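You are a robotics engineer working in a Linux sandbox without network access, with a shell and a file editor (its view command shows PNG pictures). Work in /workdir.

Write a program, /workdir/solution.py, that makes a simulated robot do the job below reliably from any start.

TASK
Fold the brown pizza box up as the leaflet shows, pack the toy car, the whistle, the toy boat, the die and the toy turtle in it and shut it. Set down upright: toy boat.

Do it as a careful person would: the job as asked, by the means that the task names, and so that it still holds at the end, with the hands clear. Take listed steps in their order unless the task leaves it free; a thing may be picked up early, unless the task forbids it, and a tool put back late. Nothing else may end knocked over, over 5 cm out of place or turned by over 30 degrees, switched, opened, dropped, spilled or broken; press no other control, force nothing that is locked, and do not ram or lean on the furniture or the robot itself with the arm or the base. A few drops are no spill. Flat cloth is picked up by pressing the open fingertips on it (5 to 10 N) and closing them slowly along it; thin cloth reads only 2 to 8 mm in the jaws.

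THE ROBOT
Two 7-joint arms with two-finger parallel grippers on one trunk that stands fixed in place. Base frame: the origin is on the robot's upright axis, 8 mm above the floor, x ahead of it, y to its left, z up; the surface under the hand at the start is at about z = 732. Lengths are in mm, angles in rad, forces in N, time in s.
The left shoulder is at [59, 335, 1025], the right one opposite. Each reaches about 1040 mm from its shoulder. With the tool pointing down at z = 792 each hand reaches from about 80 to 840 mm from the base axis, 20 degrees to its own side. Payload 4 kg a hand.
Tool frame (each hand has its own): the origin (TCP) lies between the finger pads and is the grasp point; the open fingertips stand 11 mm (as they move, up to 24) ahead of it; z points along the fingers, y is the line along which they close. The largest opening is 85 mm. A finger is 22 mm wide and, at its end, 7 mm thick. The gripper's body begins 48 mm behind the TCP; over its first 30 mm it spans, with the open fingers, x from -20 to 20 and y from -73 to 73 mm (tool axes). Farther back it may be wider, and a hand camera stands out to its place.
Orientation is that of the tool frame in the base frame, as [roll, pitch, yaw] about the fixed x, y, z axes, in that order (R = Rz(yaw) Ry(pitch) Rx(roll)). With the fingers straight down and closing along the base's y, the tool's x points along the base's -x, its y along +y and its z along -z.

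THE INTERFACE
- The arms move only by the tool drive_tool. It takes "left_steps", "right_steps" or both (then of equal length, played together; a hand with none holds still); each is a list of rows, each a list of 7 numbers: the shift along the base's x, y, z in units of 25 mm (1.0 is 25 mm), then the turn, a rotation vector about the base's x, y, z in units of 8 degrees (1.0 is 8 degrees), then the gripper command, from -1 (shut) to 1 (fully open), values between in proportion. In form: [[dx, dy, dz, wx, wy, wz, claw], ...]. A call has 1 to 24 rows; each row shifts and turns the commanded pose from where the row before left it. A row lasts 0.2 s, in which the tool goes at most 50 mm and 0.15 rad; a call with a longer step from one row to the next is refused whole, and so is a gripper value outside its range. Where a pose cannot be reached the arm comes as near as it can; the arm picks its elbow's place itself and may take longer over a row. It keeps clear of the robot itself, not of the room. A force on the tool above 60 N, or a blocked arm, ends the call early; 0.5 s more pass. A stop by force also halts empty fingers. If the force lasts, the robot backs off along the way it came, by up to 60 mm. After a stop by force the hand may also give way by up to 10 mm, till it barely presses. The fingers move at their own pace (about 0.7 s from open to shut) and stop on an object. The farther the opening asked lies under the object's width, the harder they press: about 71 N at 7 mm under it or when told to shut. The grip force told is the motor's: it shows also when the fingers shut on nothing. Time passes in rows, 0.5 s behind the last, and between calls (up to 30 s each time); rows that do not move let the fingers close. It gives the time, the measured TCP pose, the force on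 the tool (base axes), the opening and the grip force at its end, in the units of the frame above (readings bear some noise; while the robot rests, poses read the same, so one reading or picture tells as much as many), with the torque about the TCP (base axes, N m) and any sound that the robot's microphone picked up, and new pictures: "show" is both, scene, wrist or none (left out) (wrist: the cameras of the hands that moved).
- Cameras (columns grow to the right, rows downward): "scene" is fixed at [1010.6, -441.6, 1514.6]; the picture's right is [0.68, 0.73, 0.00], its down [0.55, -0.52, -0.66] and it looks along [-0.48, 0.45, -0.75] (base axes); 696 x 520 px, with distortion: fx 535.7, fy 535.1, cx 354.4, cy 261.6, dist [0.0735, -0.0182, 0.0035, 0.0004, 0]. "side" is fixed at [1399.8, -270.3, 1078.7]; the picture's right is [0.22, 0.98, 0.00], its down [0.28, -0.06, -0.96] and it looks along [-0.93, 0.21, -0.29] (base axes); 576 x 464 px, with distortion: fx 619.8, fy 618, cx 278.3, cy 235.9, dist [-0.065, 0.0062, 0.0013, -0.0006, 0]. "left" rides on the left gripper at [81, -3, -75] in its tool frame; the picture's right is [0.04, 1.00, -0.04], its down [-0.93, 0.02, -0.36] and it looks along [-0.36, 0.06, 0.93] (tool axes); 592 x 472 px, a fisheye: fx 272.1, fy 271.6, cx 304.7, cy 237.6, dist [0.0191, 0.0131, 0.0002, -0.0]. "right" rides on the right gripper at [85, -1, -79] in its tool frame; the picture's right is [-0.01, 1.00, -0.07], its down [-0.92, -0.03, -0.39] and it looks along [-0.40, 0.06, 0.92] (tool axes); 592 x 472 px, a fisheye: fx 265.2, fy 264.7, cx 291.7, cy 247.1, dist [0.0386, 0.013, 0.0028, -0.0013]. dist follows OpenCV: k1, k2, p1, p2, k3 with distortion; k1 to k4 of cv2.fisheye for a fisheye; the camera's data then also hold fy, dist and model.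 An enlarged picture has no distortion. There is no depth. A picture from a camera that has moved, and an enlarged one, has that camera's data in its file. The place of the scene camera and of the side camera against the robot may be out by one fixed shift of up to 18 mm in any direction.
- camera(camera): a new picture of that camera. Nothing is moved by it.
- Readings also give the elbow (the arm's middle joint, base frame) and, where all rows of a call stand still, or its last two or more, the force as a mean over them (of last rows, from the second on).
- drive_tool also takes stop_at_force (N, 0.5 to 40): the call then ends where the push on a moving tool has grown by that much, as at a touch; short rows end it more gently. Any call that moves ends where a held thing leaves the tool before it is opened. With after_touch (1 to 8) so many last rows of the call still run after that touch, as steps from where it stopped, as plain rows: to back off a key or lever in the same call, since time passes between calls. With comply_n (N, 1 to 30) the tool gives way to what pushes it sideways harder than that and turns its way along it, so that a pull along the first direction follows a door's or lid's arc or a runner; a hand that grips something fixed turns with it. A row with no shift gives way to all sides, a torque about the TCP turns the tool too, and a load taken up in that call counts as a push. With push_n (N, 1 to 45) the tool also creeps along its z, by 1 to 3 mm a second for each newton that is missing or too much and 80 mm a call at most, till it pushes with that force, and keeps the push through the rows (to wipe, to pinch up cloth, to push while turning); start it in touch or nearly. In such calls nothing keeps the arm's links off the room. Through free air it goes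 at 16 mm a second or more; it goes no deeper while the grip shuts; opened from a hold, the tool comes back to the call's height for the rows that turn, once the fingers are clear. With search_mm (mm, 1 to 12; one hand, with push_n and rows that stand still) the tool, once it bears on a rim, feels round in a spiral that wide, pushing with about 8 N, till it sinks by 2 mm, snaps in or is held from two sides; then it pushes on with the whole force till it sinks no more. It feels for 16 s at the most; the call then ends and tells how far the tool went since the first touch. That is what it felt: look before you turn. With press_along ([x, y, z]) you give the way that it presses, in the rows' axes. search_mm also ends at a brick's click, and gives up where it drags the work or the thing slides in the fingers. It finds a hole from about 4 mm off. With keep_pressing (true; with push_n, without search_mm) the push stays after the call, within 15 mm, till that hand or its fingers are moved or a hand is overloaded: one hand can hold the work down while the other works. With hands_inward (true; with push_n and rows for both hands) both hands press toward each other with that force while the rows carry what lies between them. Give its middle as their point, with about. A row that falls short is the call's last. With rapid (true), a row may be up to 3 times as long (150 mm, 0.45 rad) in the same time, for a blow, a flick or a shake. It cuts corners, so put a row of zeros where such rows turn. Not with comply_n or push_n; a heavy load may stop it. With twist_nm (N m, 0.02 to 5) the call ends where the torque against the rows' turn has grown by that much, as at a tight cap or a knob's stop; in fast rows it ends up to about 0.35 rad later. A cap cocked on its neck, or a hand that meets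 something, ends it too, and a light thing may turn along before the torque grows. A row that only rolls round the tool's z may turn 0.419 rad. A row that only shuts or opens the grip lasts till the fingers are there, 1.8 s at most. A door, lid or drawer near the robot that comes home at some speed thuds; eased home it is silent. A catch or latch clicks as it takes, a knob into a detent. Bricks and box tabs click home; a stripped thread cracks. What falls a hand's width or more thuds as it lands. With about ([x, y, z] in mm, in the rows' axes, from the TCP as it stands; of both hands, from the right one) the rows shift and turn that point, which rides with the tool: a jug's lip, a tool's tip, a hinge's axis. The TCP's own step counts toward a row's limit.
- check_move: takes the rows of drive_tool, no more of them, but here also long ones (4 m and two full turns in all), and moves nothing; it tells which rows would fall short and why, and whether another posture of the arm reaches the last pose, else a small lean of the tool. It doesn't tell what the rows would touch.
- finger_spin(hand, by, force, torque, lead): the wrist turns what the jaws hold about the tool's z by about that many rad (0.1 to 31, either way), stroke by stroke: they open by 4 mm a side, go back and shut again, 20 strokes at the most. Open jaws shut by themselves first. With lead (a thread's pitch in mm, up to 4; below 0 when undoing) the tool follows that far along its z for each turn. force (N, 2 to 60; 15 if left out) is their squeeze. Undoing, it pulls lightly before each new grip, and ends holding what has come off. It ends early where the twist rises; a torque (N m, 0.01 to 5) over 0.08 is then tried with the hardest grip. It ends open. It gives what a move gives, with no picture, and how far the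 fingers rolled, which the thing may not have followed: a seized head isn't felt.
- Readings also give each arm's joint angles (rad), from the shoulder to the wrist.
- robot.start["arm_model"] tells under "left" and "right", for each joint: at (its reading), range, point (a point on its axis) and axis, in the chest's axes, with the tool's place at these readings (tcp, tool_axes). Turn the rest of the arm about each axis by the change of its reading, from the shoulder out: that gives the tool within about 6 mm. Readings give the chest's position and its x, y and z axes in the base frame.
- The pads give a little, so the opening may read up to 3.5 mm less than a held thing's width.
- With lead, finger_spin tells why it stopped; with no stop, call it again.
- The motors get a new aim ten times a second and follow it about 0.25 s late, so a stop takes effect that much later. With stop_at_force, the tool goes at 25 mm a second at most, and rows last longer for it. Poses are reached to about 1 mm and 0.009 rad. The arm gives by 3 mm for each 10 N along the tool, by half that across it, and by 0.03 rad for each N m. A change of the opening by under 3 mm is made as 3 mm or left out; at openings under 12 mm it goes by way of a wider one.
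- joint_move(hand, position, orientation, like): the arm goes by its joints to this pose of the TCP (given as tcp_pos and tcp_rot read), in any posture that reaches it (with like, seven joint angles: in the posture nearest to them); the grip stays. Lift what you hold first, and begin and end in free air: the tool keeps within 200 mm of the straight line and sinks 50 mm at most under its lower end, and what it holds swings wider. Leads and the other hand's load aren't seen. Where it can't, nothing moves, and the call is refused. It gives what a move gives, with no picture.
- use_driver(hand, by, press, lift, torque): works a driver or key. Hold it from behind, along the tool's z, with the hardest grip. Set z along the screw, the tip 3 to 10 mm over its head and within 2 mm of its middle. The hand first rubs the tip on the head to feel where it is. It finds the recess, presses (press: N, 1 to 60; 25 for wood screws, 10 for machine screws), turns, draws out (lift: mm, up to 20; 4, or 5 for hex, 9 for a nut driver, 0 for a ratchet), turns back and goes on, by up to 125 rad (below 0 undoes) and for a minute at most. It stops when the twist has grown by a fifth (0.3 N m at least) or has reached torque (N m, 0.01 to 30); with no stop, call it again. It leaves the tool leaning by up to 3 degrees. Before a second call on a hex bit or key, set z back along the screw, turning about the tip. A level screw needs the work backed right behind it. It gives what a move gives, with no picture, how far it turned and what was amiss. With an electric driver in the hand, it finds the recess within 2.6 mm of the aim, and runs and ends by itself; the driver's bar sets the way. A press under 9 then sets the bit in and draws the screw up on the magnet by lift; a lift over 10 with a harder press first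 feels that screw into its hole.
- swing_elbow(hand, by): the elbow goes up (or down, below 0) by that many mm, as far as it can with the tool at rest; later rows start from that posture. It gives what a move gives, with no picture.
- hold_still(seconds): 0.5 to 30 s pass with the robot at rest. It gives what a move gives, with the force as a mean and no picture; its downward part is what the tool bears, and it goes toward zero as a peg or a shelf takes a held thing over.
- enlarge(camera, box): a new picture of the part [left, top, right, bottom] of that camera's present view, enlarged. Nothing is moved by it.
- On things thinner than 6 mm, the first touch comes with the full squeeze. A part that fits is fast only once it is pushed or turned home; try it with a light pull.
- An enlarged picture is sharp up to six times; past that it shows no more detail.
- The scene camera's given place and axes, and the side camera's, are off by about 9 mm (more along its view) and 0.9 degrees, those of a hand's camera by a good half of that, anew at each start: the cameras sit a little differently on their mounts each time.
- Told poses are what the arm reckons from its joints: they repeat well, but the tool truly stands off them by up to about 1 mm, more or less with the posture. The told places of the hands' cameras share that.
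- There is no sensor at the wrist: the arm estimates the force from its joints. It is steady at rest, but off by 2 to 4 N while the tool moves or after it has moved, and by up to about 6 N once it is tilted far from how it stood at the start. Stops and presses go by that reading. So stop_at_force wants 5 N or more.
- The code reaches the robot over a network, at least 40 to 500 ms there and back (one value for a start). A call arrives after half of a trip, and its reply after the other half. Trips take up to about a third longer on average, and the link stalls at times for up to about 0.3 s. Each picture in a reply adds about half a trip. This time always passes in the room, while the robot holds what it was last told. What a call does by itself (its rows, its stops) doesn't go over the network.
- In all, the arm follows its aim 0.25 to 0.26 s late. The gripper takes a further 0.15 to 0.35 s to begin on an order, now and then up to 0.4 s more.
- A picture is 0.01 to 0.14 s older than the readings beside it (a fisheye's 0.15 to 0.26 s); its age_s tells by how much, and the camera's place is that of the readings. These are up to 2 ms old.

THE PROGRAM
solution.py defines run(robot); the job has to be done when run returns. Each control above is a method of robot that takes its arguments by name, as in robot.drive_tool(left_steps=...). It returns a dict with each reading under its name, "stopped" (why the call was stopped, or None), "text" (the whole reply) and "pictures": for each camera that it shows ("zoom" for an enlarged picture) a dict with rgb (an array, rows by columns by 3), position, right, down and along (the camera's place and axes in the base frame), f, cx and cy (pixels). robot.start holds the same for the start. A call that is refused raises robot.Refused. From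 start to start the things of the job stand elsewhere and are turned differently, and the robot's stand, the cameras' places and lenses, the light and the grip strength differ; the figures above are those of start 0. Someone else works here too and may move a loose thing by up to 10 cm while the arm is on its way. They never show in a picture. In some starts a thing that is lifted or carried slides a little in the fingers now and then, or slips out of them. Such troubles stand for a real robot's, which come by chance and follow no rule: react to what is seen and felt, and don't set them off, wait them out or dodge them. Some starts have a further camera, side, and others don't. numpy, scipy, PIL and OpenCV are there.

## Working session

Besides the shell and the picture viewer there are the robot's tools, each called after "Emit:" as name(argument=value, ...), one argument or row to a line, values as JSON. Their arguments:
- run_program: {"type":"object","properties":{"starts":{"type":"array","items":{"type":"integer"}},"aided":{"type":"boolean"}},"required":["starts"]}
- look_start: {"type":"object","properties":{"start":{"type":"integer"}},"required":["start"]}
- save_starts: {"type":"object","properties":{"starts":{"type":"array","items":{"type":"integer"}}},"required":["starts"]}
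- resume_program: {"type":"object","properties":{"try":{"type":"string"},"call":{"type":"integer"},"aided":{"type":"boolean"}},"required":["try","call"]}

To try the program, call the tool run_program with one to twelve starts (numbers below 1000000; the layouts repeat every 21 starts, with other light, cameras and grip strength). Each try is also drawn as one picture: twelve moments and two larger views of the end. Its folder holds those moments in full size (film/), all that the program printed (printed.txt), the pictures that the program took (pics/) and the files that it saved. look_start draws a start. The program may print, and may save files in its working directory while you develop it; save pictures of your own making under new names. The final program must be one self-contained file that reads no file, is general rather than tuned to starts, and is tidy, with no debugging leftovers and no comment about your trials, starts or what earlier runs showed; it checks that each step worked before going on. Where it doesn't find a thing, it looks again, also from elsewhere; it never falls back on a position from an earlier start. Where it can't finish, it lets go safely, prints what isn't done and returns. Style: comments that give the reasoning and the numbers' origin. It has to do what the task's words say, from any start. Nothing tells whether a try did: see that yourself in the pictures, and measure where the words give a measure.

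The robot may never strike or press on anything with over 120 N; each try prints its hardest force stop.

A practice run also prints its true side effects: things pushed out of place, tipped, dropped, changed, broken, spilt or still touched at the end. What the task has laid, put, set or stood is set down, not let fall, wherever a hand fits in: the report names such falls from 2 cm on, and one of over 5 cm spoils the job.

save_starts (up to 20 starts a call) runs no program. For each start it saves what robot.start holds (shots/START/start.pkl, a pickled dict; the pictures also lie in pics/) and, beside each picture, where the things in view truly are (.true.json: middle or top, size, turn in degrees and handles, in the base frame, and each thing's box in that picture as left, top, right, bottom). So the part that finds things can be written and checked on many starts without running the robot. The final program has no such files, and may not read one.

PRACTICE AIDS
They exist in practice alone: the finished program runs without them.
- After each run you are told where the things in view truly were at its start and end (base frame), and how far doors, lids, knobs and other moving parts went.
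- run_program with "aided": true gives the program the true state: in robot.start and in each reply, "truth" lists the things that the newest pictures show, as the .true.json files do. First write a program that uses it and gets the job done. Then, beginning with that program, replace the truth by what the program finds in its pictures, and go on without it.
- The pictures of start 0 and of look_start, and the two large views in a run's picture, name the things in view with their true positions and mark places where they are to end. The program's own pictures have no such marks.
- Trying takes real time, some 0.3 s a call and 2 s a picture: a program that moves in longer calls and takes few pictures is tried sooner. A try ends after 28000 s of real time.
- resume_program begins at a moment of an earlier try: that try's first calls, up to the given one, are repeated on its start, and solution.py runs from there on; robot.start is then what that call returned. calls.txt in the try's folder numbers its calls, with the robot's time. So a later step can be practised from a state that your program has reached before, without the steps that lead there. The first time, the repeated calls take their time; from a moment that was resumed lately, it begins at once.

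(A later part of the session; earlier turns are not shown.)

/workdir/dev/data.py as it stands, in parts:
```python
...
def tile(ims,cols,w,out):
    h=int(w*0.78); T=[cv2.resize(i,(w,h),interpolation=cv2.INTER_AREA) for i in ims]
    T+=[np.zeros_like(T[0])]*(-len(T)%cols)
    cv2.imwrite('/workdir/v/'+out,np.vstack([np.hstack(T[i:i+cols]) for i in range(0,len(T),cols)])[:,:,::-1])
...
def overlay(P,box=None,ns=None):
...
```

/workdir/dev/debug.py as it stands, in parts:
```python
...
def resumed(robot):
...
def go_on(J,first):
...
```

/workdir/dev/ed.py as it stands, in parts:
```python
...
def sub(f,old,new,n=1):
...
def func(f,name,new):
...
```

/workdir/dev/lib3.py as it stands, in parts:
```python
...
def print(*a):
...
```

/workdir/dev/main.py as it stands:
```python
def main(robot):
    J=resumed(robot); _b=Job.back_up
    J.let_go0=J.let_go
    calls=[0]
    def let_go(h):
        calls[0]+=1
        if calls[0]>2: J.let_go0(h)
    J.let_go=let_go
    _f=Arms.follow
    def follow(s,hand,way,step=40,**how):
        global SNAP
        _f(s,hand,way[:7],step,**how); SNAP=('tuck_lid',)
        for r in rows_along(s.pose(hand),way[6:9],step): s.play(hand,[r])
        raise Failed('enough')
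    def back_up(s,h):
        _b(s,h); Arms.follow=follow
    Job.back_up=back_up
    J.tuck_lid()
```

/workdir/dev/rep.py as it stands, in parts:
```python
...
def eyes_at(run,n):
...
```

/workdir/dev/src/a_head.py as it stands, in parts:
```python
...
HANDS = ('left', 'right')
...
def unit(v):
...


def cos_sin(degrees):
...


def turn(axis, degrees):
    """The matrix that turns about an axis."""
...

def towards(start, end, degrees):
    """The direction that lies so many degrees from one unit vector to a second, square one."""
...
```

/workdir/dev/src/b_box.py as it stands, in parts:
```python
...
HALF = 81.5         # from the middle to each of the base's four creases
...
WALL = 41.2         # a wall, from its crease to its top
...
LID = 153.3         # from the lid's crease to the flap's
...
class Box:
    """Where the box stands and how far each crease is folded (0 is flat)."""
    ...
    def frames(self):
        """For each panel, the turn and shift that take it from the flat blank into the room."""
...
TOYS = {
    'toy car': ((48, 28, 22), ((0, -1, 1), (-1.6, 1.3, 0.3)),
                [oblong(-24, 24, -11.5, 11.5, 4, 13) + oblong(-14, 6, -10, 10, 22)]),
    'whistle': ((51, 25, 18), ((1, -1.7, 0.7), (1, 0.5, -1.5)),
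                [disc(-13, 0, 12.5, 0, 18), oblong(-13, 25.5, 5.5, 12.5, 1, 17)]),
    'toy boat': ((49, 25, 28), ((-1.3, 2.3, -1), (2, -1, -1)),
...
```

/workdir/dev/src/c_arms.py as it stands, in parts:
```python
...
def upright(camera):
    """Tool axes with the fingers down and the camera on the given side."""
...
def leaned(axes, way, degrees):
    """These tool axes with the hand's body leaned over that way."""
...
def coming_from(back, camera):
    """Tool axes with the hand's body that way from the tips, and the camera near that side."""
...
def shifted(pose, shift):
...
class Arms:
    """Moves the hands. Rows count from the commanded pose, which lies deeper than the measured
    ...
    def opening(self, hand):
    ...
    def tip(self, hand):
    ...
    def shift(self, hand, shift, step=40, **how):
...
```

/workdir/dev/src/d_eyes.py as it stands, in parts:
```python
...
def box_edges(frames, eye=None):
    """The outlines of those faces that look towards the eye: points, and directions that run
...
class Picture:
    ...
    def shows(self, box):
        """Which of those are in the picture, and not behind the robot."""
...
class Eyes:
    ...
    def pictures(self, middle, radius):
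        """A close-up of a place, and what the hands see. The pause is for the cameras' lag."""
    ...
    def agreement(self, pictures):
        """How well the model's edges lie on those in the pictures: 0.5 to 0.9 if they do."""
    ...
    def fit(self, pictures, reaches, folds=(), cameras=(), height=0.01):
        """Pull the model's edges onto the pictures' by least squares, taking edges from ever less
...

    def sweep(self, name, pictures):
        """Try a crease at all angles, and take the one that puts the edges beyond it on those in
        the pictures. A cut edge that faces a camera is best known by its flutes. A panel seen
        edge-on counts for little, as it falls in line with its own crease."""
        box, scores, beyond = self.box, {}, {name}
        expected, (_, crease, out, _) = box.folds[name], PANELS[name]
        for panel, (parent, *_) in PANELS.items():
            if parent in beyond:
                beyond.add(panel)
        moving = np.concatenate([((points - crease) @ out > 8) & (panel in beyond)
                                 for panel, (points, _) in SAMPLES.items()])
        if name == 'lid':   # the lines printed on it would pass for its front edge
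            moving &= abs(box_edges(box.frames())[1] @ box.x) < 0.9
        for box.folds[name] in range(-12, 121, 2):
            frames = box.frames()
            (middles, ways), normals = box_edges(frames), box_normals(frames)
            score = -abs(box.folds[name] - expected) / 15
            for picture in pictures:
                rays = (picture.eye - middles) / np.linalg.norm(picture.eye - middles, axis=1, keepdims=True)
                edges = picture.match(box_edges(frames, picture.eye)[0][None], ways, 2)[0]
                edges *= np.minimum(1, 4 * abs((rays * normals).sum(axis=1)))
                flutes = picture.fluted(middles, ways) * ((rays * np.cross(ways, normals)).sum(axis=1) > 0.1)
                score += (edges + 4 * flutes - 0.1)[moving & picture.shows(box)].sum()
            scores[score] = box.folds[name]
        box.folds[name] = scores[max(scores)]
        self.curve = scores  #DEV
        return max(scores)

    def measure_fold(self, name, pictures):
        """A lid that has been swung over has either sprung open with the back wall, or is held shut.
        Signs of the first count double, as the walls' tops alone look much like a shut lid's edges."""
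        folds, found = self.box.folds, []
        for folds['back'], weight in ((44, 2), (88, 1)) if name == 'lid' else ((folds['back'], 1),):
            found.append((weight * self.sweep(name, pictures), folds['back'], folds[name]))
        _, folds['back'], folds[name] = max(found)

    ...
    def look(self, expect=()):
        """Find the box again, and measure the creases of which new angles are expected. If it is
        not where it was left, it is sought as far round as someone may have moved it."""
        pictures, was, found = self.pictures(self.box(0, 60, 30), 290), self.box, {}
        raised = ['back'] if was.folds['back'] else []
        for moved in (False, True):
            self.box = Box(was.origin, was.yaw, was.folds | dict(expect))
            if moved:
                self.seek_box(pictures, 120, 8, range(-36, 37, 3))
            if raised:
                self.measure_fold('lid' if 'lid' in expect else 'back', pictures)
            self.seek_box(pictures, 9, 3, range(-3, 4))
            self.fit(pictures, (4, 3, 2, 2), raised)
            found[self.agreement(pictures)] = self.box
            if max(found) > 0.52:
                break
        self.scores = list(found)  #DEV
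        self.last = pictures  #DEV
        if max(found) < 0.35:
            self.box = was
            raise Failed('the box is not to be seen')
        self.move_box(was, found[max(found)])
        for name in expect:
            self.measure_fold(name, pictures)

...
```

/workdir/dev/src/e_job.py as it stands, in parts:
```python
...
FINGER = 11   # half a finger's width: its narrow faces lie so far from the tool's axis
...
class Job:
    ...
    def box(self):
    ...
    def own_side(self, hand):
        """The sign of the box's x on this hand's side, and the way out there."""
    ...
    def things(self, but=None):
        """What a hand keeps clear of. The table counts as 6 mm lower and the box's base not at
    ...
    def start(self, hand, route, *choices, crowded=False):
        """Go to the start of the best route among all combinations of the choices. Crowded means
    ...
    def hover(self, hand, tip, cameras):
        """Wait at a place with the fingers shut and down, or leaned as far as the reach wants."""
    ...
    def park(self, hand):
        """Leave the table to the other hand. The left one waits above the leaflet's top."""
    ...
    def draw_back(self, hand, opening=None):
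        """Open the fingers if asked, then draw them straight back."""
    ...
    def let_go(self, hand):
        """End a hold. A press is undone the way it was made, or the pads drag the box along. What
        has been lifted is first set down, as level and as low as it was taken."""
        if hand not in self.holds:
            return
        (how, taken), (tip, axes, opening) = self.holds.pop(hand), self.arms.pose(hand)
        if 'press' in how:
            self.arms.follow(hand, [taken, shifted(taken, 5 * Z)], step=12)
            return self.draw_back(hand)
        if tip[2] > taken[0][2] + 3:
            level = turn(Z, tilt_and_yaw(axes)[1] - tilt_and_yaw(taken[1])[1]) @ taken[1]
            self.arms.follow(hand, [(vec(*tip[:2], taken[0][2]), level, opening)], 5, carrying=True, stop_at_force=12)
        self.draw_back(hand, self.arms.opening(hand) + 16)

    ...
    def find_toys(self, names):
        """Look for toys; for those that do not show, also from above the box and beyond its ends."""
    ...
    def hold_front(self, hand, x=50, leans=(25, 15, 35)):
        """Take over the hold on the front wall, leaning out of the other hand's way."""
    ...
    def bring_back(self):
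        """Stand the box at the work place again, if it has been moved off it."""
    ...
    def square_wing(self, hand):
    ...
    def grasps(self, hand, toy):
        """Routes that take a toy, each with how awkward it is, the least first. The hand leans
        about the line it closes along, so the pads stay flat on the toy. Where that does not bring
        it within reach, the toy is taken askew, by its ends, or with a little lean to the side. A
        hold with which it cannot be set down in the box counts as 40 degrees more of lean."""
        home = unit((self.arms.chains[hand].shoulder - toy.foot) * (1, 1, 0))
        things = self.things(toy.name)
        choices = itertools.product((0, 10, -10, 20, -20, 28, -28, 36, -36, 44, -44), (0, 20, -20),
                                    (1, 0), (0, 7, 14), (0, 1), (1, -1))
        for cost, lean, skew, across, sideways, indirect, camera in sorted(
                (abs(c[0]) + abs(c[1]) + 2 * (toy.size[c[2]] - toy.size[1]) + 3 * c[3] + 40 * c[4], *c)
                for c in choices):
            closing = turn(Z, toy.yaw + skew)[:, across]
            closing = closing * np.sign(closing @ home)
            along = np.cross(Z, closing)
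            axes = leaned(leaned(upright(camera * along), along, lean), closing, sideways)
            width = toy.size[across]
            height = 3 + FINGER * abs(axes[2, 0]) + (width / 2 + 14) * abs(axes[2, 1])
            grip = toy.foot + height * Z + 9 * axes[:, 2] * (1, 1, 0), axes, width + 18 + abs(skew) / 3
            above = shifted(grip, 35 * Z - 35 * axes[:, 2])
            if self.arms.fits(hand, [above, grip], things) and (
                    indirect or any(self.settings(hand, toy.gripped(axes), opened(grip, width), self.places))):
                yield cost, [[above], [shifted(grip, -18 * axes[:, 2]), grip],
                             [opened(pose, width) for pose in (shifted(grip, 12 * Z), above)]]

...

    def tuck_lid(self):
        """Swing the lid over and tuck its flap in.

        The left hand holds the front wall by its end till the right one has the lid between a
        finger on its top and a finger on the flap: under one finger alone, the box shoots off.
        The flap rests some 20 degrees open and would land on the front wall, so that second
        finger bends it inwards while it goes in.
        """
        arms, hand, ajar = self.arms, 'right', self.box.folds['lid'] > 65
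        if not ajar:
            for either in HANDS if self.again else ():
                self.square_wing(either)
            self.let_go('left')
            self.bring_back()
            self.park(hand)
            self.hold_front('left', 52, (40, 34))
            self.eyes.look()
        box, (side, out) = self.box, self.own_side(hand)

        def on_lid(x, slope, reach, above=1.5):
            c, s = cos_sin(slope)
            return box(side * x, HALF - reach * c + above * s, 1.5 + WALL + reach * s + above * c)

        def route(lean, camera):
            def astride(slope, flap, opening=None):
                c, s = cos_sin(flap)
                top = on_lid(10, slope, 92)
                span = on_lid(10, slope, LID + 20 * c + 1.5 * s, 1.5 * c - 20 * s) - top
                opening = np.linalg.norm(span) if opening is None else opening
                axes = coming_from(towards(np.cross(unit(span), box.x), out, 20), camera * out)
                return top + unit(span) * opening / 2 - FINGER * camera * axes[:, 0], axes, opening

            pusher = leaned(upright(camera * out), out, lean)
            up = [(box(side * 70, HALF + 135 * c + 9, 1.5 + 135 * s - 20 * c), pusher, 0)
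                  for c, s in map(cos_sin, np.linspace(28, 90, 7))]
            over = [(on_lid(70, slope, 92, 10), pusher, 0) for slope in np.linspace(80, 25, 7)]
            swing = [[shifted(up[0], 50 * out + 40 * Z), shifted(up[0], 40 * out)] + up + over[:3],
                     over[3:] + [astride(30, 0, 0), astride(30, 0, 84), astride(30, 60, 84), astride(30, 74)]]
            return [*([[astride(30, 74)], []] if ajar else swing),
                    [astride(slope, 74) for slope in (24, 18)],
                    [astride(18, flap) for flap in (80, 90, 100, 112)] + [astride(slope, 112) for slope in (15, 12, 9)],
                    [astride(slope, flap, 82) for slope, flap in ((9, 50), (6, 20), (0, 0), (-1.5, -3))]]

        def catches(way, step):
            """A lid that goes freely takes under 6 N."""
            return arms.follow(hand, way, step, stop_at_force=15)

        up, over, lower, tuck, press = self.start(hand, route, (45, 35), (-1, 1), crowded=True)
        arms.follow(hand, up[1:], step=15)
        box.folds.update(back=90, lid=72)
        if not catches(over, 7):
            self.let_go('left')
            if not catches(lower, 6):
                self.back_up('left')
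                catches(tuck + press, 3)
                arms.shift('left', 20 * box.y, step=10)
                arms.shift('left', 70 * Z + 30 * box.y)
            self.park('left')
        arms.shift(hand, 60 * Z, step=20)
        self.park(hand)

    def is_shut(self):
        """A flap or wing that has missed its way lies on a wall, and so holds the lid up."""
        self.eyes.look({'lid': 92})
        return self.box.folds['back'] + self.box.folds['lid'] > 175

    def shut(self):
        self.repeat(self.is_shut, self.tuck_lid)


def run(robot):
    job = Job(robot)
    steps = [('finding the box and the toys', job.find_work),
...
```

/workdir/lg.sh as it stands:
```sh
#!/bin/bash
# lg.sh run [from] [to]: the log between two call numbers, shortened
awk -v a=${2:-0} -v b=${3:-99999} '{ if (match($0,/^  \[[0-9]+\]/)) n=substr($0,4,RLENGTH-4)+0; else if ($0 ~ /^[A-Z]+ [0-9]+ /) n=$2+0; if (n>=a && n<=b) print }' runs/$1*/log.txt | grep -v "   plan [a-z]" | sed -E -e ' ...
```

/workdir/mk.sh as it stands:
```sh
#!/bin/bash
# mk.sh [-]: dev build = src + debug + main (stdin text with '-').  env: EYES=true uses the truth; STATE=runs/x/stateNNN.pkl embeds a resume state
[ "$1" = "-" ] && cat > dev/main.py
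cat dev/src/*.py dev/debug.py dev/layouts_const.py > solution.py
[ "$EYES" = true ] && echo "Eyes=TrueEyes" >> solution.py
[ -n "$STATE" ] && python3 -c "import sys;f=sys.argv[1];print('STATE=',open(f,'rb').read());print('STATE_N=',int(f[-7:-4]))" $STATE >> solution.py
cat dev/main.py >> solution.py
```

View /workdir/v/a.png

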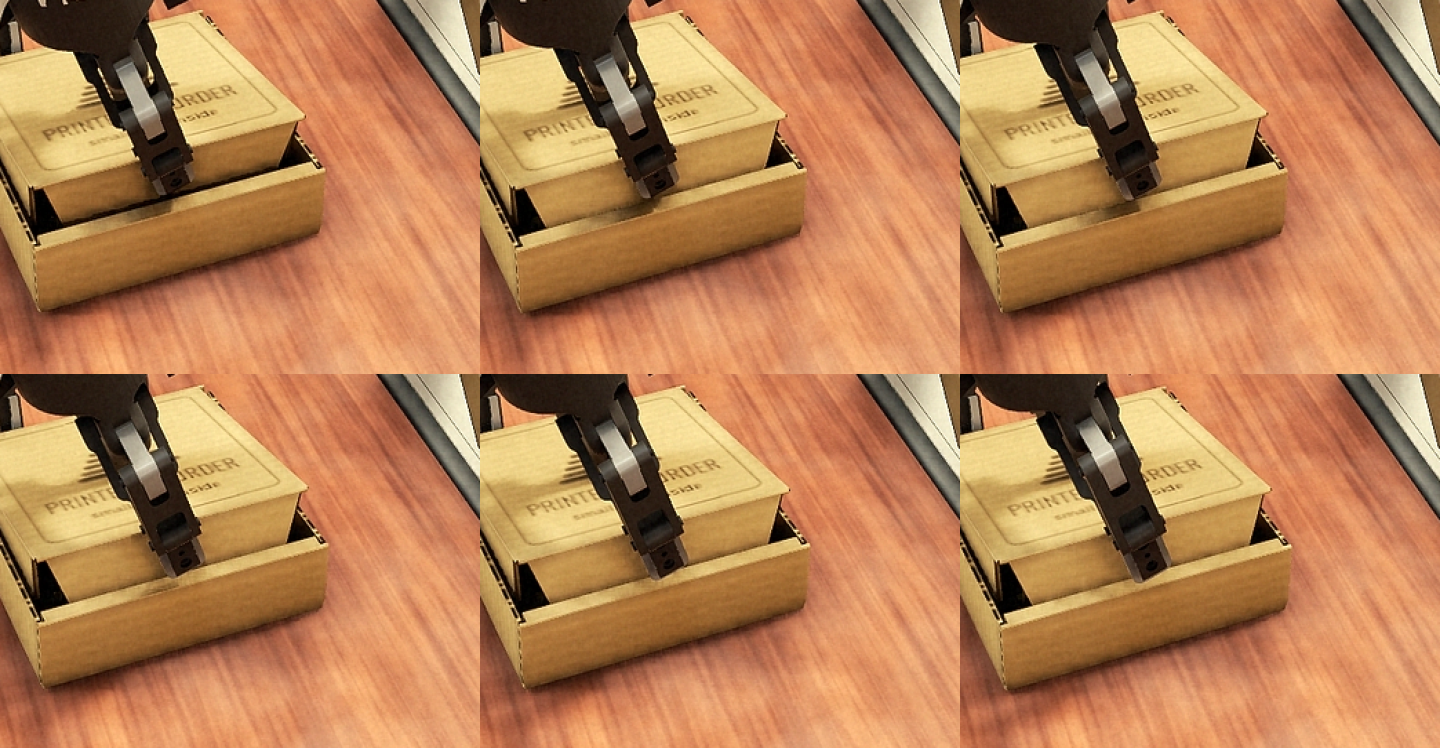

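```bash
cd /workdir
grep -n "RETRY pack" runs/041_start1039/log.txt | cut -c1-60; W=170 ./lg.sh 041_start1039 365 470 | grep -v "park\|LOOK\|packed" | sed -E 's/box\[.*//' | head -40; echo; W=170 ./lg.sh 041_start1032 283 345 | grep -v "park\|LOOK\|packed" | sed -E 's/box\[.*//' | head -24
```

```text
250:RETRY pack_toy ('toy car',) it did not come out right 
288:RETRY pack_toy ('whistle',) the right hand did not get h
306:RETRY pack_toy ('whistle',) the right hand did not get h
 [365] take_toy<pack_toy r [141.3 94.6 73.2] err [1. -0.5 0.2] F [-1. 1. 0.5] g 30.0 
 [366] carry<pack_toy r [-37.8 42.9 69.3] err [1. -1.5 0.1] F [-2. 0.8 -0.3] g 30.0 
 [371] pack_toy<pack r [-37.9 43.1 19.1] err [1.3 -1.3 -0.1] F [-1.4 1.7 0.7] g 30.0 
 [372] pack_toy<pack r [-38.5 43.5 7.1] err [0.7 -0.9 -0.1] F [-0.4 1.6 1.1] g 30.0 
 [373] pack_toy<pack r [-38.4 42.8 7.5] err [0.8 -1.6 0.4] F [-1. 1.5 1.4] g 38.9 
 [374] pack_toy<pack r [-38.4 42.6 69.6] err [0.8 -1.8 0.5] F [-0.8 1.1 0.3] g 38.9 
TOYS 382 666s cpu0 car[522. -264.] 0 err[0. -0.] 0 t0 s0.90 
TOYS 386 668s cpu0 stle[532. -13.] 344 err[1. 1.] 0 t0 s0.84 
 [388] take_toy<pack_toy r [211.9 22.9 73.3] err [0. -1. -1.1] F [-1.3 1.8 1.1] g 41.5 
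TOYS 392 673s cpu1 stle[533. -15.] 344 err[2. -1.] 0 t0 s0.86 
 [393] take_toy<pack_toy r [214.2 29.3 4.1] err [0.6 -0.5 -0.8] F [-0.7 0.6 0.9] g 41.5 
 [394] pinch<take_toy r [214.7 28.6 5.6] err [1.1 -1.1 0.6] F [0.3 0.5 0.6] g 0.0 
RETRY pack_toy ('whistle',) the right hand did not get hold of the whistle pack_toy:1872 > take_toy:1864 > pinch:1174
 [395] draw_back<clear_hands r [211.2 17.1 74.3] err [1.1 -1. 0.4] F [-1. 0.8 0. ] g 0.0 
TOYS 406 694s cpu1 stle[467. -16.] 344 err[-1. 0.] 0 t0 s0.86 
TOYS 410 697s cpu0 stle[470. -17.] 344 err[2. -1.] 0 t0 s0.83 
 [413] take_toy<pack_toy r [210. 87.9 72.8] err [0.5 -2.8 -0.2] F [-2.1 2.2 -0.8] g 42.0 
TOYS 417 708s cpu1 stle[469. -17.] 344 err[1. -1.] 0 t0 s0.86 
 [418] take_toy<pack_toy r [210.4 88.5 3. ] err [0.9 -2.2 -0. ] F [-2.3 1.5 -0.2] g 42.0 
 [419] pinch<take_toy r [210.5 88.2 3.4] err [1. -2.5 0.4] F [-2. 1.6 1.5] g 7.7 
RETRY pack_toy ('whistle',) the right hand did not get hold of the whistle pack_toy:1872 > take_toy:1864 > pinch:1174
 [420] draw_back<clear_hands r [210.5 88.3 3.7] err [1. -2.4 0.7] F [-2.2 1.8 -0.1] g 23.3 
 [421] draw_back<clear_hands r [210.2 88.2 73.7] err [0.7 -2.6 0.7] F [-2.4 1.2 -1. ] g 23.3 
TOYS 432 732s cpu0 stle[460. -21.] 340 err[2. 0.] -4 t0 s0.83 
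TOYS 436 734s cpu0 stle[457. -20.] 344 err[-1. 1.] 0 t0 s0.88 
 [439] take_toy<pack_toy r [206.9 102.4 72.6] err [0.3 -1.4 -0.4] F [-1.2 1.8 0.4] g 43.2 
TOYS 443 746s cpu0 stle[459. -22.] 344 err[1. -1.] 0 t0 s0.85 
 [444] take_toy<pack_toy r [206.8 101.8 2.4] err [0.2 -1.9 -0.6] F [-0.5 1.5 0.5] g 43.2 
 [445] pinch<take_toy r [206.8 101.8 3. ] err [0.2 -1.9 0. ] F [-1. 1.3 0.6] g 25.2 
 [446] take_toy<pack_toy r [206.7 101.6 72.5] err [0.1 -2.1 -0.5] F [-2.2 1.2 0. ] g 25.2 
 [447] carry<pack_toy r [-40.4 -33.3 68.2] err [0.3 -3. -0.3] F [-0.6 1.2 0.3] g 25.2 
 [452] pack_toy<pack r [-41.1 -32.6 17.9] err [1. -2.3 -0.6] F [-1.4 1.8 -0.2] g 25.2 
 [453] pack_toy<pack r [-41.6 -33.1 5.9] err [0.5 -2.7 -0.6] F [-1.4 1.3 0.4] g 25.2 
 [454] pack_toy<pack r [-41.7 -33.3 6. ] err [0.4 -2.9 -0.5] F [-1.3 1.4 0.3] g 34.8 
 [455] pack_toy<pack r [-41.2 -32.8 68.5] err [0.9 -2.5 0. ] F [-1.7 0.7 0.5] g 34.8 
TOYS 463 770s cpu0 stle[596. -267.] 0 err[1. -1.] 1 t0 s0.88 
TOYS 467 772s cpu0 boat[633. -26.] 0 err[2. 0.] 1 t0 s0.86 
 [469] take_toy<pack_toy r [198.4 -75.6 72.6] err [-0.3 -2. -0.4] F [-1.8 0.7 -1.6] g 42.7 

 [285] draw_back<let_go l [49.1 -79.2 21.1] err [0.1 -1.2 -1.4] F [0.7 -1. -1.2] g 25.2 
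 [286] draw_back<let_go l [78.5 -78.9 84. ] err [-0.1 -0.8 -1.9] F [0.2 0.2 -0.7] g 25.2 
TOYS 290 540s cpu1 car[488. 93.] 24 err[-2. -2.] -2 t0 s0.53 
 [293] take_toy<pack_toy r [179. 97.9 71.3] err [-0.7 -3.2 -1.7] F [-0.5 -0.7 0.2] g 46.8 
TOYS 297 554s cpu1 car[490. 95.] 208 err[0. 0.] 2 t0 s0.90 
 [298] take_toy<pack_toy r [179.2 97.9 1. ] err [-0.5 -3.2 -2. ] F [-1.5 1. 0.6] g 46.8 
 [299] pinch<take_toy r [179.1 98.1 1.5] err [-0.6 -3.1 -1.5] F [-1.6 1.3 0.3] g 29.5 
 [300] take_toy<pack_toy r [178.8 97.6 70.9] err [-0.9 -3.5 -2.1] F [-0.2 -1.5 -0.2] g 29.5 
 ! heard: thud | stopped in row 6 (right hand): the held thing left the tool; the commanded pose is now the measured one
 [301] carry<pack_toy r [53.4 44.5 115.6] err [-0. -0. -0.5] F [-0.9 -0.2 0.9] g 0.0 
 plan FAILED carry<pack_toy right the right hand was stopped: stopped in row 6 (right hand): the held thing left the tool; the commanded pose is now the measured one
RETRY pack_toy ('toy car',) the right hand was stopped: stopped in row 6 (right hand): the held thing left the tool; the commanded pose is now the measured one pack_toy:1
 [302] let_go<clear_hands r [53.3 44.7 2.7] err [-0.2 0.2 1.2] F [-1.2 -0.9 4.6] g 0.0 
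 [303] draw_back<let_go r [52.9 44.4 2.8] err [-0.5 -0.1 1.3] F [-1.7 -1.3 4.2] g 15.7 
 [304] draw_back<let_go r [53.3 45.4 71.7] err [-0.2 0.8 0.2] F [0.4 -0.4 0.2] g 16.0 
TOYS 315 587s cpu1 car[515. 36.] 176 err[-0. 1.] -1 t0 s0.88 
TOYS 319 590s cpu0 car[516. 36.] 176 err[1. 1.] -1 t0 s0.88 
 [321] take_toy<pack_toy l [120. 73. 73.3] err [0.4 0.1 0.3] F [1.3 2.1 -1. ] g 65.5 
TOYS 325 597s cpu0 car[516. 34.] 176 err[1. -1.] -1 t0 s0.85 
 [326] take_toy<pack_toy l [119.9 72.7 3.4] err [0.3 -0.3 0.4] F [-0.1 0.5 -0.9] g 65.5 
 [327] pinch<take_toy l [119.8 72.5 6.3] err [0.1 -0.4 3.3] F [0.8 -0.1 0.8] g 51.1 
 [328] take_toy<pack_toy l [119.7 72.9 73.3] err [0.1 -0. 0.3] F [0.7 -0.6 -2.2] g 51.1 
 [329] carry<pack_toy l [29.1 53.2 72.1] err [-0.5 -0.7 0.3] F [1.8 0.8 -0.5] g 51.1 
 [334] pack_toy<pack l [29. 53.2 21.7] err [-0.3 -0.8 -0.1] F [-1.5 0.8 -2.4] g 51.1 
```

```bash
cd /workdir/dev && export OMP_NUM_THREADS=1 && python3 - <<'E'
from rep import *
ims=[]
for run,n,ba,li in (('041_start1032',535,51.5,48),('041_start1036',538,51,46),('041_start1028',526,52,49),('041_start1021',534,87,94.5)):
    E,d=eyes_at(run,n); b=d['truth']['brown pizza box']
    E.box=Box([*b['centre'][:2],E.box.origin[2]],b['yaw'],E.box.folds|dict(back=ba,lid=li,flap=74 if ba<80 else 85))
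    P=E.pictures(E.box(0,60,30),290); a0=E.agreement(P); E.fit(P,(4,3,2,2),['back','lid'])
    print(run,round(a0,2),round(E.agreement(P),2),[round(E.agreement([p]),2) for p in P],[p.shows(E.box).sum() for p in P],E.box.folds['back'],E.box.folds['lid'])
    ims+=[overlay(p,E.box,ns) for p in P]
tile(ims,3,480,'a.png')
import collections
c=collections.Counter()
for i in [*range(40),*range(1000,1040)]:
    T=start(i)['T']
    for n in TOYS:
        if n in T: c[n,T[n].get('tilt')]+=1
print(c)
E
```

```text
041_start1032 0.56 0.56 [np.float64(0.58), np.float64(0.64), np.float64(0.49)] [np.int64(344), np.int64(261), np.int64(429)] 51.65115974503291 48.81163803702226
041_start1036 0.5 0.53 [np.float64(0.47), np.float64(0.56), np.float64(0.55)] [np.int64(253), np.int64(216), np.int64(424)] 49.86079845993488 46.750648703663664
041_start1028 0.52 0.58 [np.float64(0.54), np.float64(0.66), np.float64(0.63)] [np.int64(579), np.int64(188), np.int64(219)] 52.38599129621863 49.614351459091196
041_start1021 0.59 0.6 [np.float64(0.62), np.float64(0.52), np.float64(0.66)] [np.int64(417), np.int64(180), np.int64(102)] 87.19677107227714 93.51675159356601
Counter({('toy car', 0): 80, ('whistle', 0): 80, ('toy boat', 0): 80, ('die', 0): 80, ('toy turtle', 0): 80})
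```

View /workdir/v/a.png

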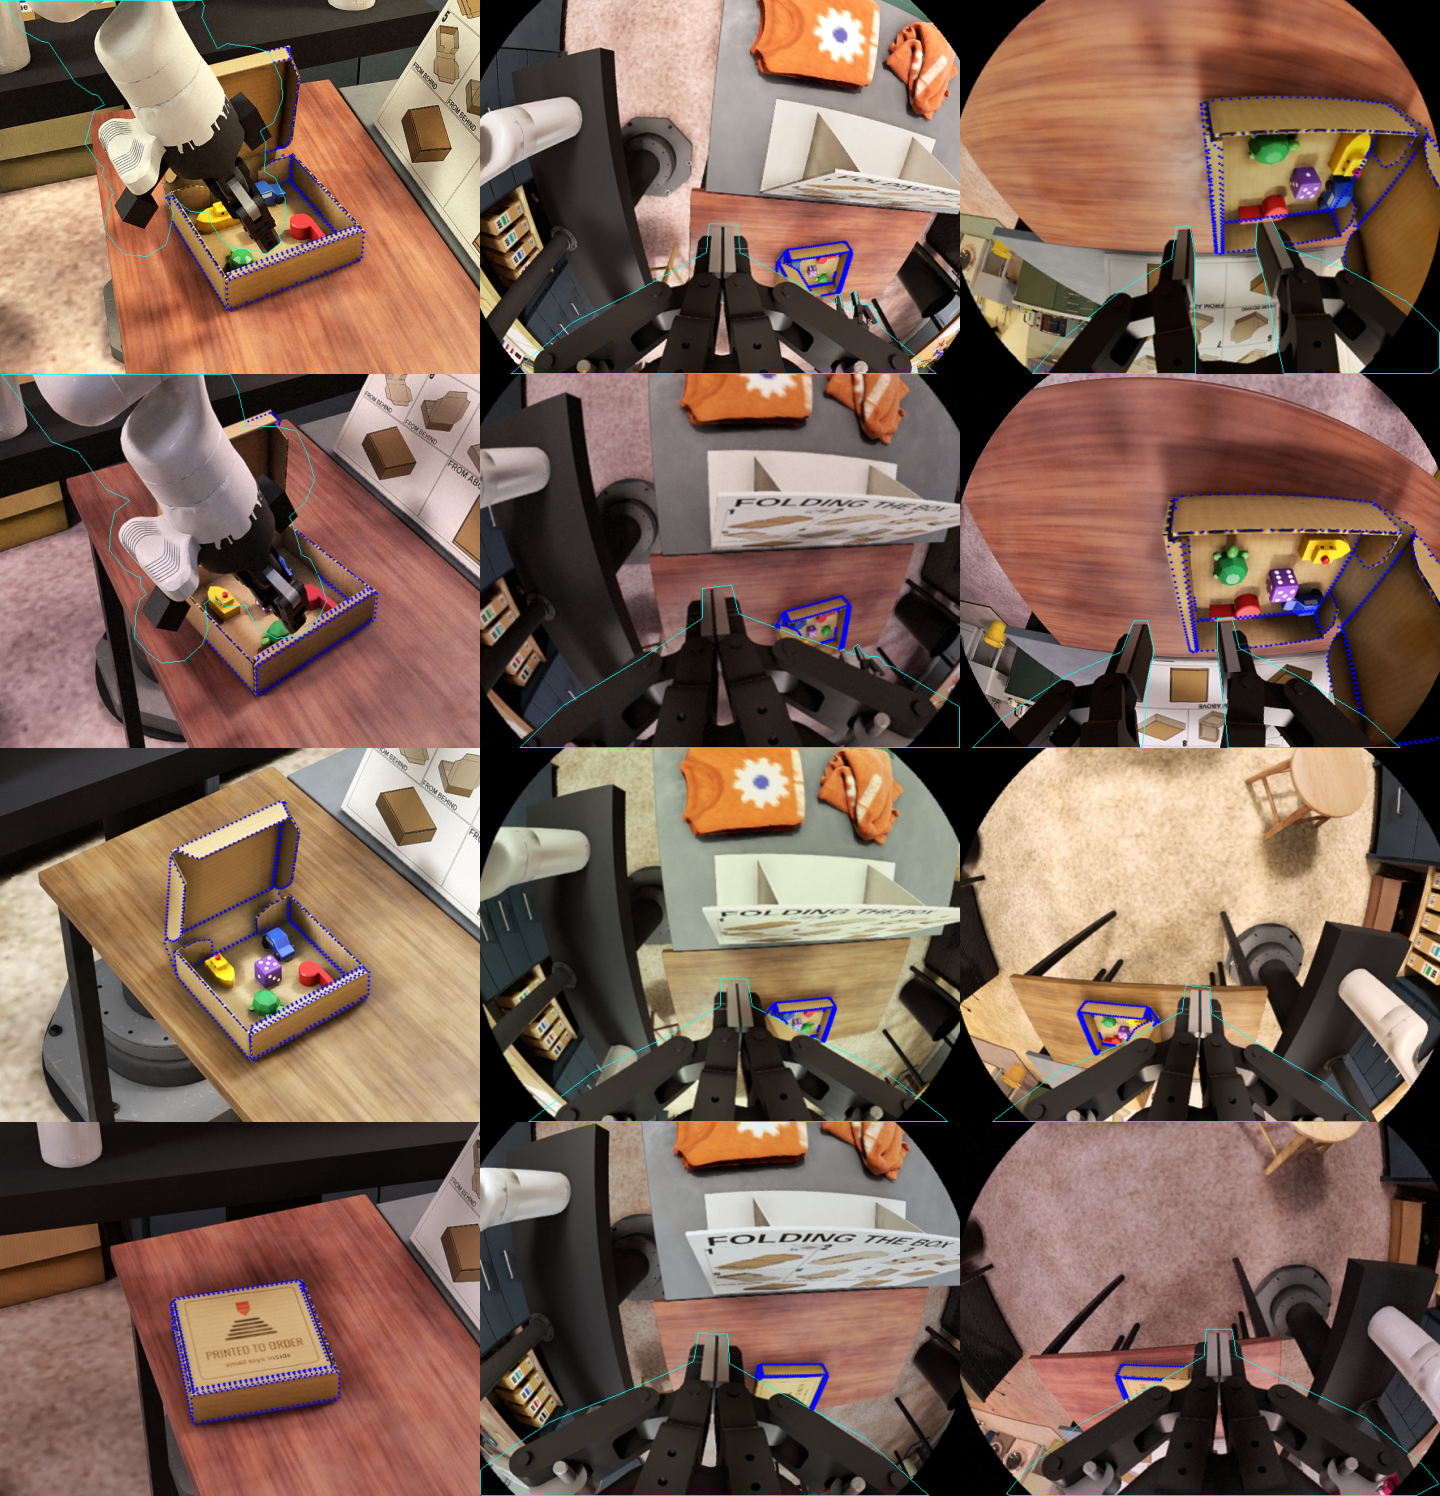

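```bash
cd /workdir/dev && export OMP_NUM_THREADS=1 && python3 - <<'E'
from ed import *
func('d','measure_fold','')
sub('d',"""        if name == 'lid':   # the lines printed on it would pass for its front edge
            moving &= abs(box_edges(box.frames())[1] @ box.x) < 0.9
        for box.folds[name] in range(-12, 121, 2):""","""        angles = range(-12, 121, 2)
        if name == 'lid':   # the lines printed on it would pass for its front edge
            moving &= abs(box_edges(box.frames())[1] @ box.x) < 0.9
            angles = range(70, 97, 2) if box.folds['back'] > 70 else range(6, 61, 2)
        for box.folds[name] in angles:""")
sub('d',"""        self.curve = scores  #DEV
        return max(scores)
""","""        self.curve = scores  #DEV
""")
sub('d',"def sweep(","def measure_fold(")
sub('d',"""        raised = ['back'] if was.folds['back'] else []
""","""        raised = [name for name in ('back', 'lid') if was.folds[name]]
""")
sub('d',"self.measure_fold('lid' if 'lid' in expect else 'back', pictures)","self.measure_fold(raised[-1], pictures)")

func('e','tuck_lid','''
    def tuck_lid(self):
        """Swing the lid over and tuck its flap in.

        The left hand holds the front wall by its end till the right one has the lid between a
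        finger on its top and a finger on the flap: under one finger alone, the box shoots off.
        The flap rests some 20 degrees open and would land on the front wall, so that second
        finger bends it inwards while it goes in. Fingers draw back as they open, so they open
        only when the flap is 15 mm in, and no farther than frees it.
        """
        arms, hand = self.arms, 'right'
        if self.box.folds['back'] > 70:
            return self.press_lid()
        for either in HANDS if self.again else ():
            self.square_wing(either)
        self.let_go('left')
        self.bring_back()
        self.park(hand)
        self.hold_front('left', 52, (40, 34))
        self.eyes.look()
        box, (side, out) = self.box, self.own_side(hand)

        def on_lid(x, slope, reach, above=1.5):
            c, s = cos_sin(slope)
            return box(side * x, HALF - reach * c + above * s, 1.5 + WALL + reach * s + above * c)

        def route(lean, camera):
            def spanning(slope, span):
                axes = coming_from(towards(np.cross(unit(span), box.x), out, 20), camera * out)
                return on_lid(10, slope, 92) + span / 2 - FINGER * camera * axes[:, 0], axes, np.linalg.norm(span)

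            def astride(slope, flap, opening=None):
                c, s = cos_sin(flap)
                span = on_lid(0, slope, LID + 20 * c + 1.5 * s, 1.5 * c - 20 * s) - on_lid(0, slope, 92)
                return spanning(slope, unit(span) * opening if opening else span)

            def pressing(slope, opening):
                """The second finger stays 5 mm above the front wall."""
                rise = (box(0, 0, 50) - on_lid(0, slope, 92))[2]
                return spanning(slope, rise * Z - opening * box.y)

            pusher = leaned(upright(camera * out), out, lean)
            up = [(box(side * 70, HALF + 135 * c + 9, 1.5 + 135 * s - 20 * c), pusher, 0)
                  for c, s in map(cos_sin, np.linspace(28, 90, 7))]
            over = [(on_lid(70, slope, 92, 10), pusher, 0) for slope in np.linspace(80, 25, 7)]
            return [[shifted(up[0], 50 * out + 40 * Z), shifted(up[0], 40 * out)] + up + over[:3],
                    over[3:] + [astride(30, 0, 1), astride(30, 0, 84), astride(30, 60, 84), astride(30, 74)],
                    [astride(slope, 74) for slope in (24, 18)],
                    [astride(18, flap) for flap in (80, 90, 100, 114)],
                    [astride(slope, 114) for slope in (15, 12, 10)] + [pressing(6, 58)],
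                    [pressing(slope, 68) for slope in (4, 0, -1.5)]]

        def catches(way, step):
            """A lid that goes freely takes under 6 N."""
            return arms.follow(hand, way, step, stop_at_force=15)

        up, over, lower, *tuck = self.start(hand, route, (45, 35), (-1, 1), crowded=True)
        arms.follow(hand, up[1:], step=15)
        box.folds.update(back=90, lid=72)
        if not catches(over, 7):
            self.let_go('left')
            if not catches(lower, 6):
                self.back_up('left')
                for way in tuck:
                    if catches(way, 3):
                        break
                arms.shift('left', 20 * box.y, step=10)
                arms.shift('left', 70 * Z + 30 * box.y)
            self.park('left')
        arms.shift(hand, 60 * Z, step=20)
        self.park(hand)

    def press_lid(self):
        """Press a lid home that stands ajar."""
        self.hover('right', self.box(0, -40, 100), [self.own_side('right')[1]])
        self.arms.shift('right', -59 * Z, 5, stop_at_force=15)
        self.arms.shift('right', 60 * Z, 20)
        self.park('right')
''')
func('e','is_shut','''
    def is_shut(self):
        """A lid whose flap has missed its way springs open, and shows the toys."""
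        if not self.box.folds['lid']:
            return False
        self.box.folds.update(back=50, lid=46)
        if len(self.eyes.find_toys(TOYS)) > 3:
            self.box.folds.update(back=87, lid=94, flap=85)
        self.eyes.look({'lid': self.box.folds['lid']})
        return self.box.folds['back'] + self.box.folds['lid'] > 175
''')
sub('e',"if tip[2] > taken[0][2] + 3:","if tip[2] > taken[0][2] + 3 and self.arms.opening(hand) > 1:")
sub('e',"""        things = self.things(toy.name)
        choices = itertools""","""        things = self.things(toy.name)
        # Unless the pads lie on the middle of the whistle's round barrel, they squeeze it out.
        middle = toy.foot - 9 * (toy.name == 'whistle') * turn(Z, toy.yaw)[:, 0]
        choices = itertools""")
sub('e',"grip = toy.foot + height * Z + 9 * axes[:, 2] * (1, 1, 0), axes, width + 18 + abs(skew) / 3","""tip = (middle if across else toy.foot) + height * Z + 9 * axes[:, 2] * (1, 1, 0)
            grip = tip, axes, width + 18 + abs(skew) / 3""")
E
cat > t8.py <<'E'
from rep import *
for run,n in (('038_start105',541),('038_start122',565),('038_start124',570),('037',568),('041_start1016',505),('041_start1021',504),('041_start1021',534),('041_start1039',615),('037',478),('037',486),('041_start1028',520),('041_start1032',521),('041_start1036',524)):
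    try: E,d=eyes_at(run,n)
    except IndexError: print('no',run,n); continue
    T=d['truth']; b=T['brown pizza box']; t=time.time(); E.box.folds.update(back=50,lid=46); m=E.find_toys(TOYS)
    if len(m)>3: E.box.folds.update(back=87,lid=94,flap=85)
    E.look({'lid':E.box.folds['lid']}); print(run,n,len(m),round(E.box.folds['back']),E.box.folds['lid'],T.get('brown pizza box lid',{}).get('now'),np.round(np.array(E.scores)*100),(E.box.origin-b['centre'])[:2],round(time.time()-t))
E
python3 t8.py
```

```text
038_start105 541 5 88 92 None [61.] [-0.5  0.6] 3
038_start122 565 5 87 92 None [69.] [-0.9 -1.3] 3
038_start124 570 5 87 92 None [65.] [0.1 0.7] 3
037 568 4 88 92 None [59.] [-1.   0.2] 4
041_start1016 505 5 85 94 None [54.] [-1.8 -0.9] 3
041_start1021 504 4 86 94 None [61.] [ 0.7 -0.3] 3
041_start1021 534 5 89 88 None [53.] [-0.1 -1.8] 3
041_start1039 615 5 87 92 None [68.] [-0.2 -1.9] 4
037 478 0 47 16 None [47.] [-1.7  0.1] 5
037 486 0 50 12 None [56.] [-1.4  0.5] 4
041_start1028 520 0 49 54 None [22. 55.] [ 0.6 -0.2] 11
041_start1032 521 0 53 44 None [17. 52.] [-0.6  3. ] 9
041_start1036 524 0 48 46 None [12. 57.] [-0.8 -0.9] 9
```

```bash
cd /workdir && sed -i 's/find_toys(TOYS)) > 3:/find_toys(TOYS)) > 2:/' dev/src/e_job.py && STATE=runs/041_start1028/state483.pkl ./mk.sh - <<'E'
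def main(robot):
    J=resumed(robot); go_on(J,11)
E
```

```text
(no output)
```

Emit:
resume_program(
  try="041_start1028",
  call=483,
  aided=true,
)

```text
start 1028: the program ran to its end; ended at 1065 s after 43 calls; force stops 0; side effects: none; picture: runs/044_start1028/film.png
truly, at the start (base frame, mm): brown pizza box middle [644.0, -97.0, 733.0], turned 112.0 degrees; toy car middle [439.0, 25.0, 742.0], turned 47.0 degrees; brown pizza box inside top [642.0, -98.0, 734.0], turned 112.0 degrees; whistle middle [336.0, -20.0, 740.0], turned -28.0 degrees; toy boat middle [567.0, 58.0, 744.0], turned -3.0 degrees; die middle [711.0, 93.0, 744.0], turned 120.0 degrees; toy turtle middle [874.0, 83.0, 741.0], turned 54.0 degrees; brown pizza box lid middle [459.0, -171.0, 733.0], turned to 0.0 degrees (shut 90.0, open 0.0); brown pizza box left lid wing middle [491.0, -258.0, 733.0], turned to 0.0 degrees (shut 90.0, open 0.0); brown pizza box back wall middle [549.0, -135.0, 733.0], turned to -0.0 degrees (shut 90.0, open 0.0); brown pizza box left back ear middle [588.0, -229.0, 733.0], turned to 0.0 degrees (shut 90.0, open 0.0); box leaflet middle [588.0, 221.0, 864.0], turned 4.0 degrees; brown pizza box lid flap middle [373.0, -206.0, 733.0], turned to 0.0 degrees (shut 90.0, open 0.0); brown pizza box right lid wing middle [422.0, -87.0, 733.0], turned to 0.0 degrees (shut 90.0, open 0.0); brown pizza box right back ear middle [512.0, -40.0, 733.0], turned to 0.0 degrees (shut 90.0, open 0.0); brown pizza box left side middle [682.0, -192.0, 733.0], turned to 0.0 degrees (shut 90.0, open 0.0)
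truly, at the end (base frame, mm): brown pizza box middle [584.0, -137.0, 733.0], turned 92.0 degrees; toy car middle [542.0, -101.0, 745.0], turned 3.0 degrees; brown pizza box inside top [582.0, -138.0, 734.0], turned 92.0 degrees; whistle middle [615.0, -95.0, 743.0], turned 1.0 degrees; toy boat middle [543.0, -180.0, 747.0], turned 1.0 degrees; die middle [576.0, -136.0, 747.0], turned 92.0 degrees; toy turtle middle [618.0, -160.0, 744.0], turned 23.0 degrees; box leaflet middle [588.0, 221.0, 864.0], turned 4.0 degrees; brown pizza box left back ear middle [507.0, -198.0, 753.0], turned to 89.3 degrees (shut 90.0, open 0.0); brown pizza box left lid wing middle [581.0, -215.0, 757.0], turned to 88.1 degrees (shut 90.0, open 0.0); brown pizza box left side middle [586.0, -219.0, 753.0], turned to 89.2 degrees (shut 90.0, open 0.0); folded orange t-shirt middle [419.0, 443.0, 762.0], turned 96.0 degrees; folded orange t-shirt middle [410.0, 438.0, 741.0], turned 93.0 degrees; brown pizza box back wall middle [501.0, -140.0, 753.0], turned to 86.9 degrees (shut 90.0, open 0.0); brown pizza box lid middle [577.0, -138.0, 773.0], turned to 93.7 degrees (shut 90.0, open 0.0); brown pizza box left front ear middle [664.0, -191.0, 753.0], turned to 89.5 degrees (shut 90.0, open 0.0)
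truly, parts that move: brown pizza box lid turns from 90 (shut) to 0 (open) degrees: 0 at the start, -0.9 to 93.8 on the way, 93.7 at the end; brown pizza box left lid wing turns from 90 (shut) to 0 (open) degrees: 0 at the start, 0 to 149.6 on the way, 88.1 at the end; brown pizza box back wall turns from 90 (shut) to 0 (open) degrees: -0 at the start, -0.3 to 90.6 on the way, 86.9 at the end; brown pizza box left back ear turns from 90 (shut) to 0 (open) degrees: 0 at the start, -13 to 156.6 on the way, 89.3 at the end; brown pizza box lid flap turns from 90 (shut) to 0 (open) degrees: 0 at the start, -1.6 to 124 on the way, 85.7 at the end; brown pizza box right lid wing turns from 90 (shut) to 0 (open) degrees: 0 at the start, 0 to 149.9 on the way, 87.9 at the end; brown pizza box right back ear turns from 90 (shut) to 0 (open) degrees: 0 at the start, -4.3 to 156 on the way, 89.3 at the end; brown pizza box left side turns from 90 (shut) to 0 (open) degrees: 0 at the start, 0 to 140.5 on the way, 89.2 at the end
```

```bash
cd /workdir && ./lg.sh 044 499 | grep -v "park" | sed 's/tuck_lid<shut//'
```

```text
 [499]  r [-119.3 209.7 87.3] err [0.7 -0. 0.1] F [-1.4 0.6 -1.4] g 0.0 box[577, -134, 733] 90 t0 fr=90 ri=82 in=98 fl=70 w-=88
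 [500]  r [-70.2 47.1 128.7] err [-0.2 0.5 0.2] F [-1.7 1. 0.2] g 0.0 box[578, -134, 734] 90 t1 fr=90 ri=82 in=98 li=26 fl=70 w+=88 w-=88
 [502]  r [-0.2 -30.2 102.8] err [-0.5 0.9 0.8] F [-0.7 2.4 1.6] g 70.8 box[579, -135, 733] 91 t0 fr=90 ri=82 in=98 li=57 fl=78 w+=91 w-=88
 [503] draw_back<let_go l [52.1 -76.3 29.6] err [0.6 1.6 -0.4] F [-1.7 0.8 -2.2] g 25.6 box[578, -136, 733] 94 t0 fr=89 ri=82 in=97 li=58 fl=76 w+=97 w-=88
 [504] draw_back<let_go l [97.7 -76.3 82.7] err [1.2 1.6 -0.9] F [-2.5 2.4 -1.3] g 25.6 box[578, -135, 733] 94 t0 fr=89 ri=82 in=97 li=58 fl=76 w+=88 w-=88
 [505]  r [0. -40.2 76.7] err [-0.3 0.8 -0.5] F [-0.8 0.8 2.2] g 70.0 box[577, -136, 733] 94 t0 fr=89 ri=82 in=97 li=71 fl=74 w+=88 w-=88
 [507] back_up<tuck_lid l [110.9 171.2 109.5] err [0.9 1.2 -0.5] F [0.3 1.9 -0.6] g 70.0 box[577, -136, 733] 94 t0 fr=89 ri=82 in=97 li=71 fl=74 w+=88 w-=88
 [508] back_up<tuck_lid l [0.1 112.7 19.5] err [0.1 0.7 -0.5] F [-0.3 0.7 -1.2] g 70.0 box[577, -136, 733] 94 t0 fr=89 ri=82 in=97 ba=91 li=71 fl=74 w-=88
 [509] back_up<tuck_lid l [0.8 95.2 20.3] err [0.8 2.2 0.3] F [-0.2 3.1 -1.6] g 70.4 box[580, -136, 733] 93 t0 fr=89 ri=82 in=97 ba=90 li=71 fl=78 w-=88
 [510]  r [-0.4 -35.1 75.2] err [-0.7 -0.3 0.1] F [-0.6 -2.4 0.9] g 57.6 box[580, -136, 733] 93 t0 fr=89 ri=82 in=97 ba=85 li=77 fl=108 w-=88
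 [511]  r [-0.3 -39.3 58. ] err [-0.6 -0.2 2.3] F [-2.4 -2.2 4.1] g 59.2 box[579, -137, 733] 92 t0 fr=89 ri=82 in=97 ba=86 li=86 fl=103
 [512]  r [0.5 -43.3 50.5] err [0.1 0.7 0.9] F [0.3 1.5 -1.8] g 68.4 box[584, -137, 733] 92 t0 fr=89 ri=82 in=97 ba=87 li=94 fl=86
 [513]  l [0.5 114.3 19.4] err [0.5 1.3 -0.6] F [-1. -0.4 0.2] g 70.0 box[584, -137, 733] 92 t0 fr=89 ri=82 in=97 ba=87 li=94 fl=86
 [514]  l [0.4 145. 90.3] err [0.4 2. 0.3] F [-2.2 -0.9 -0.6] g 70.0 box[584, -137, 733] 92 t0 fr=89 ri=82 in=97 li=94 fl=86 w+=88 w-=88
 [517]  r [0.2 -43.1 109.9] err [-0.2 0.9 0.3] F [-1.6 1.7 -0.6] g 68.4 box[584, -137, 733] 92 t0 fr=89 ri=82 in=97 li=94 fl=86 w+=88 w-=88
TOYS 522 1058s cpu2 car[536. -95.] 352 err[-6. 6.] -11 t0 stle[486. -133.] 4 err[-129. -38.] 3 t0 boat[535. -175.] 0 err[-8. 5.] -1 t0 die[570. -132.] 92 err[-6. 4.] 0 t0 rtle[610. -158.] 20 err[-8. 2
LOOK 526 1063s cpu1 [584.2 -138.7 731.7] 91.9 ag[66.] err[0.2 -1.7] -0.1 ba=88/87 li=90/94 
```

```bash
cd /workdir && (cd dev; python3 - <<'E'
from ed import *
sub('e',"self.draw_back(hand, self.arms.opening(hand) + 16)","self.draw_back(hand, self.arms.opening(hand) + 12)")
sub('e',"only when the flap is 15 mm in","only when the flap is over 10 mm in")
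E
) && ls runs/041_start1036/state4[789]* && STATE=runs/041_start1036/state487.pkl ./mk.sh - <<'E'
def main(robot):
    J=resumed(robot); _f=Arms.follow; n=[0]
    def follow(s,hand,way,step=40,**how):
        way=list(way)
        if step==3 and len(way)==3 and not n[0]: way=way[:1]; n[0]=1
        return _f(s,hand,way,step,**how)
    Arms.follow=follow
    go_on(J,11)
E
```

```text
runs/041_start1036/state473.pkl
runs/041_start1036/state479.pkl
runs/041_start1036/state483.pkl
runs/041_start1036/state487.pkl
runs/041_start1036/state493.pkl
runs/041_start1036/state499.pkl
```

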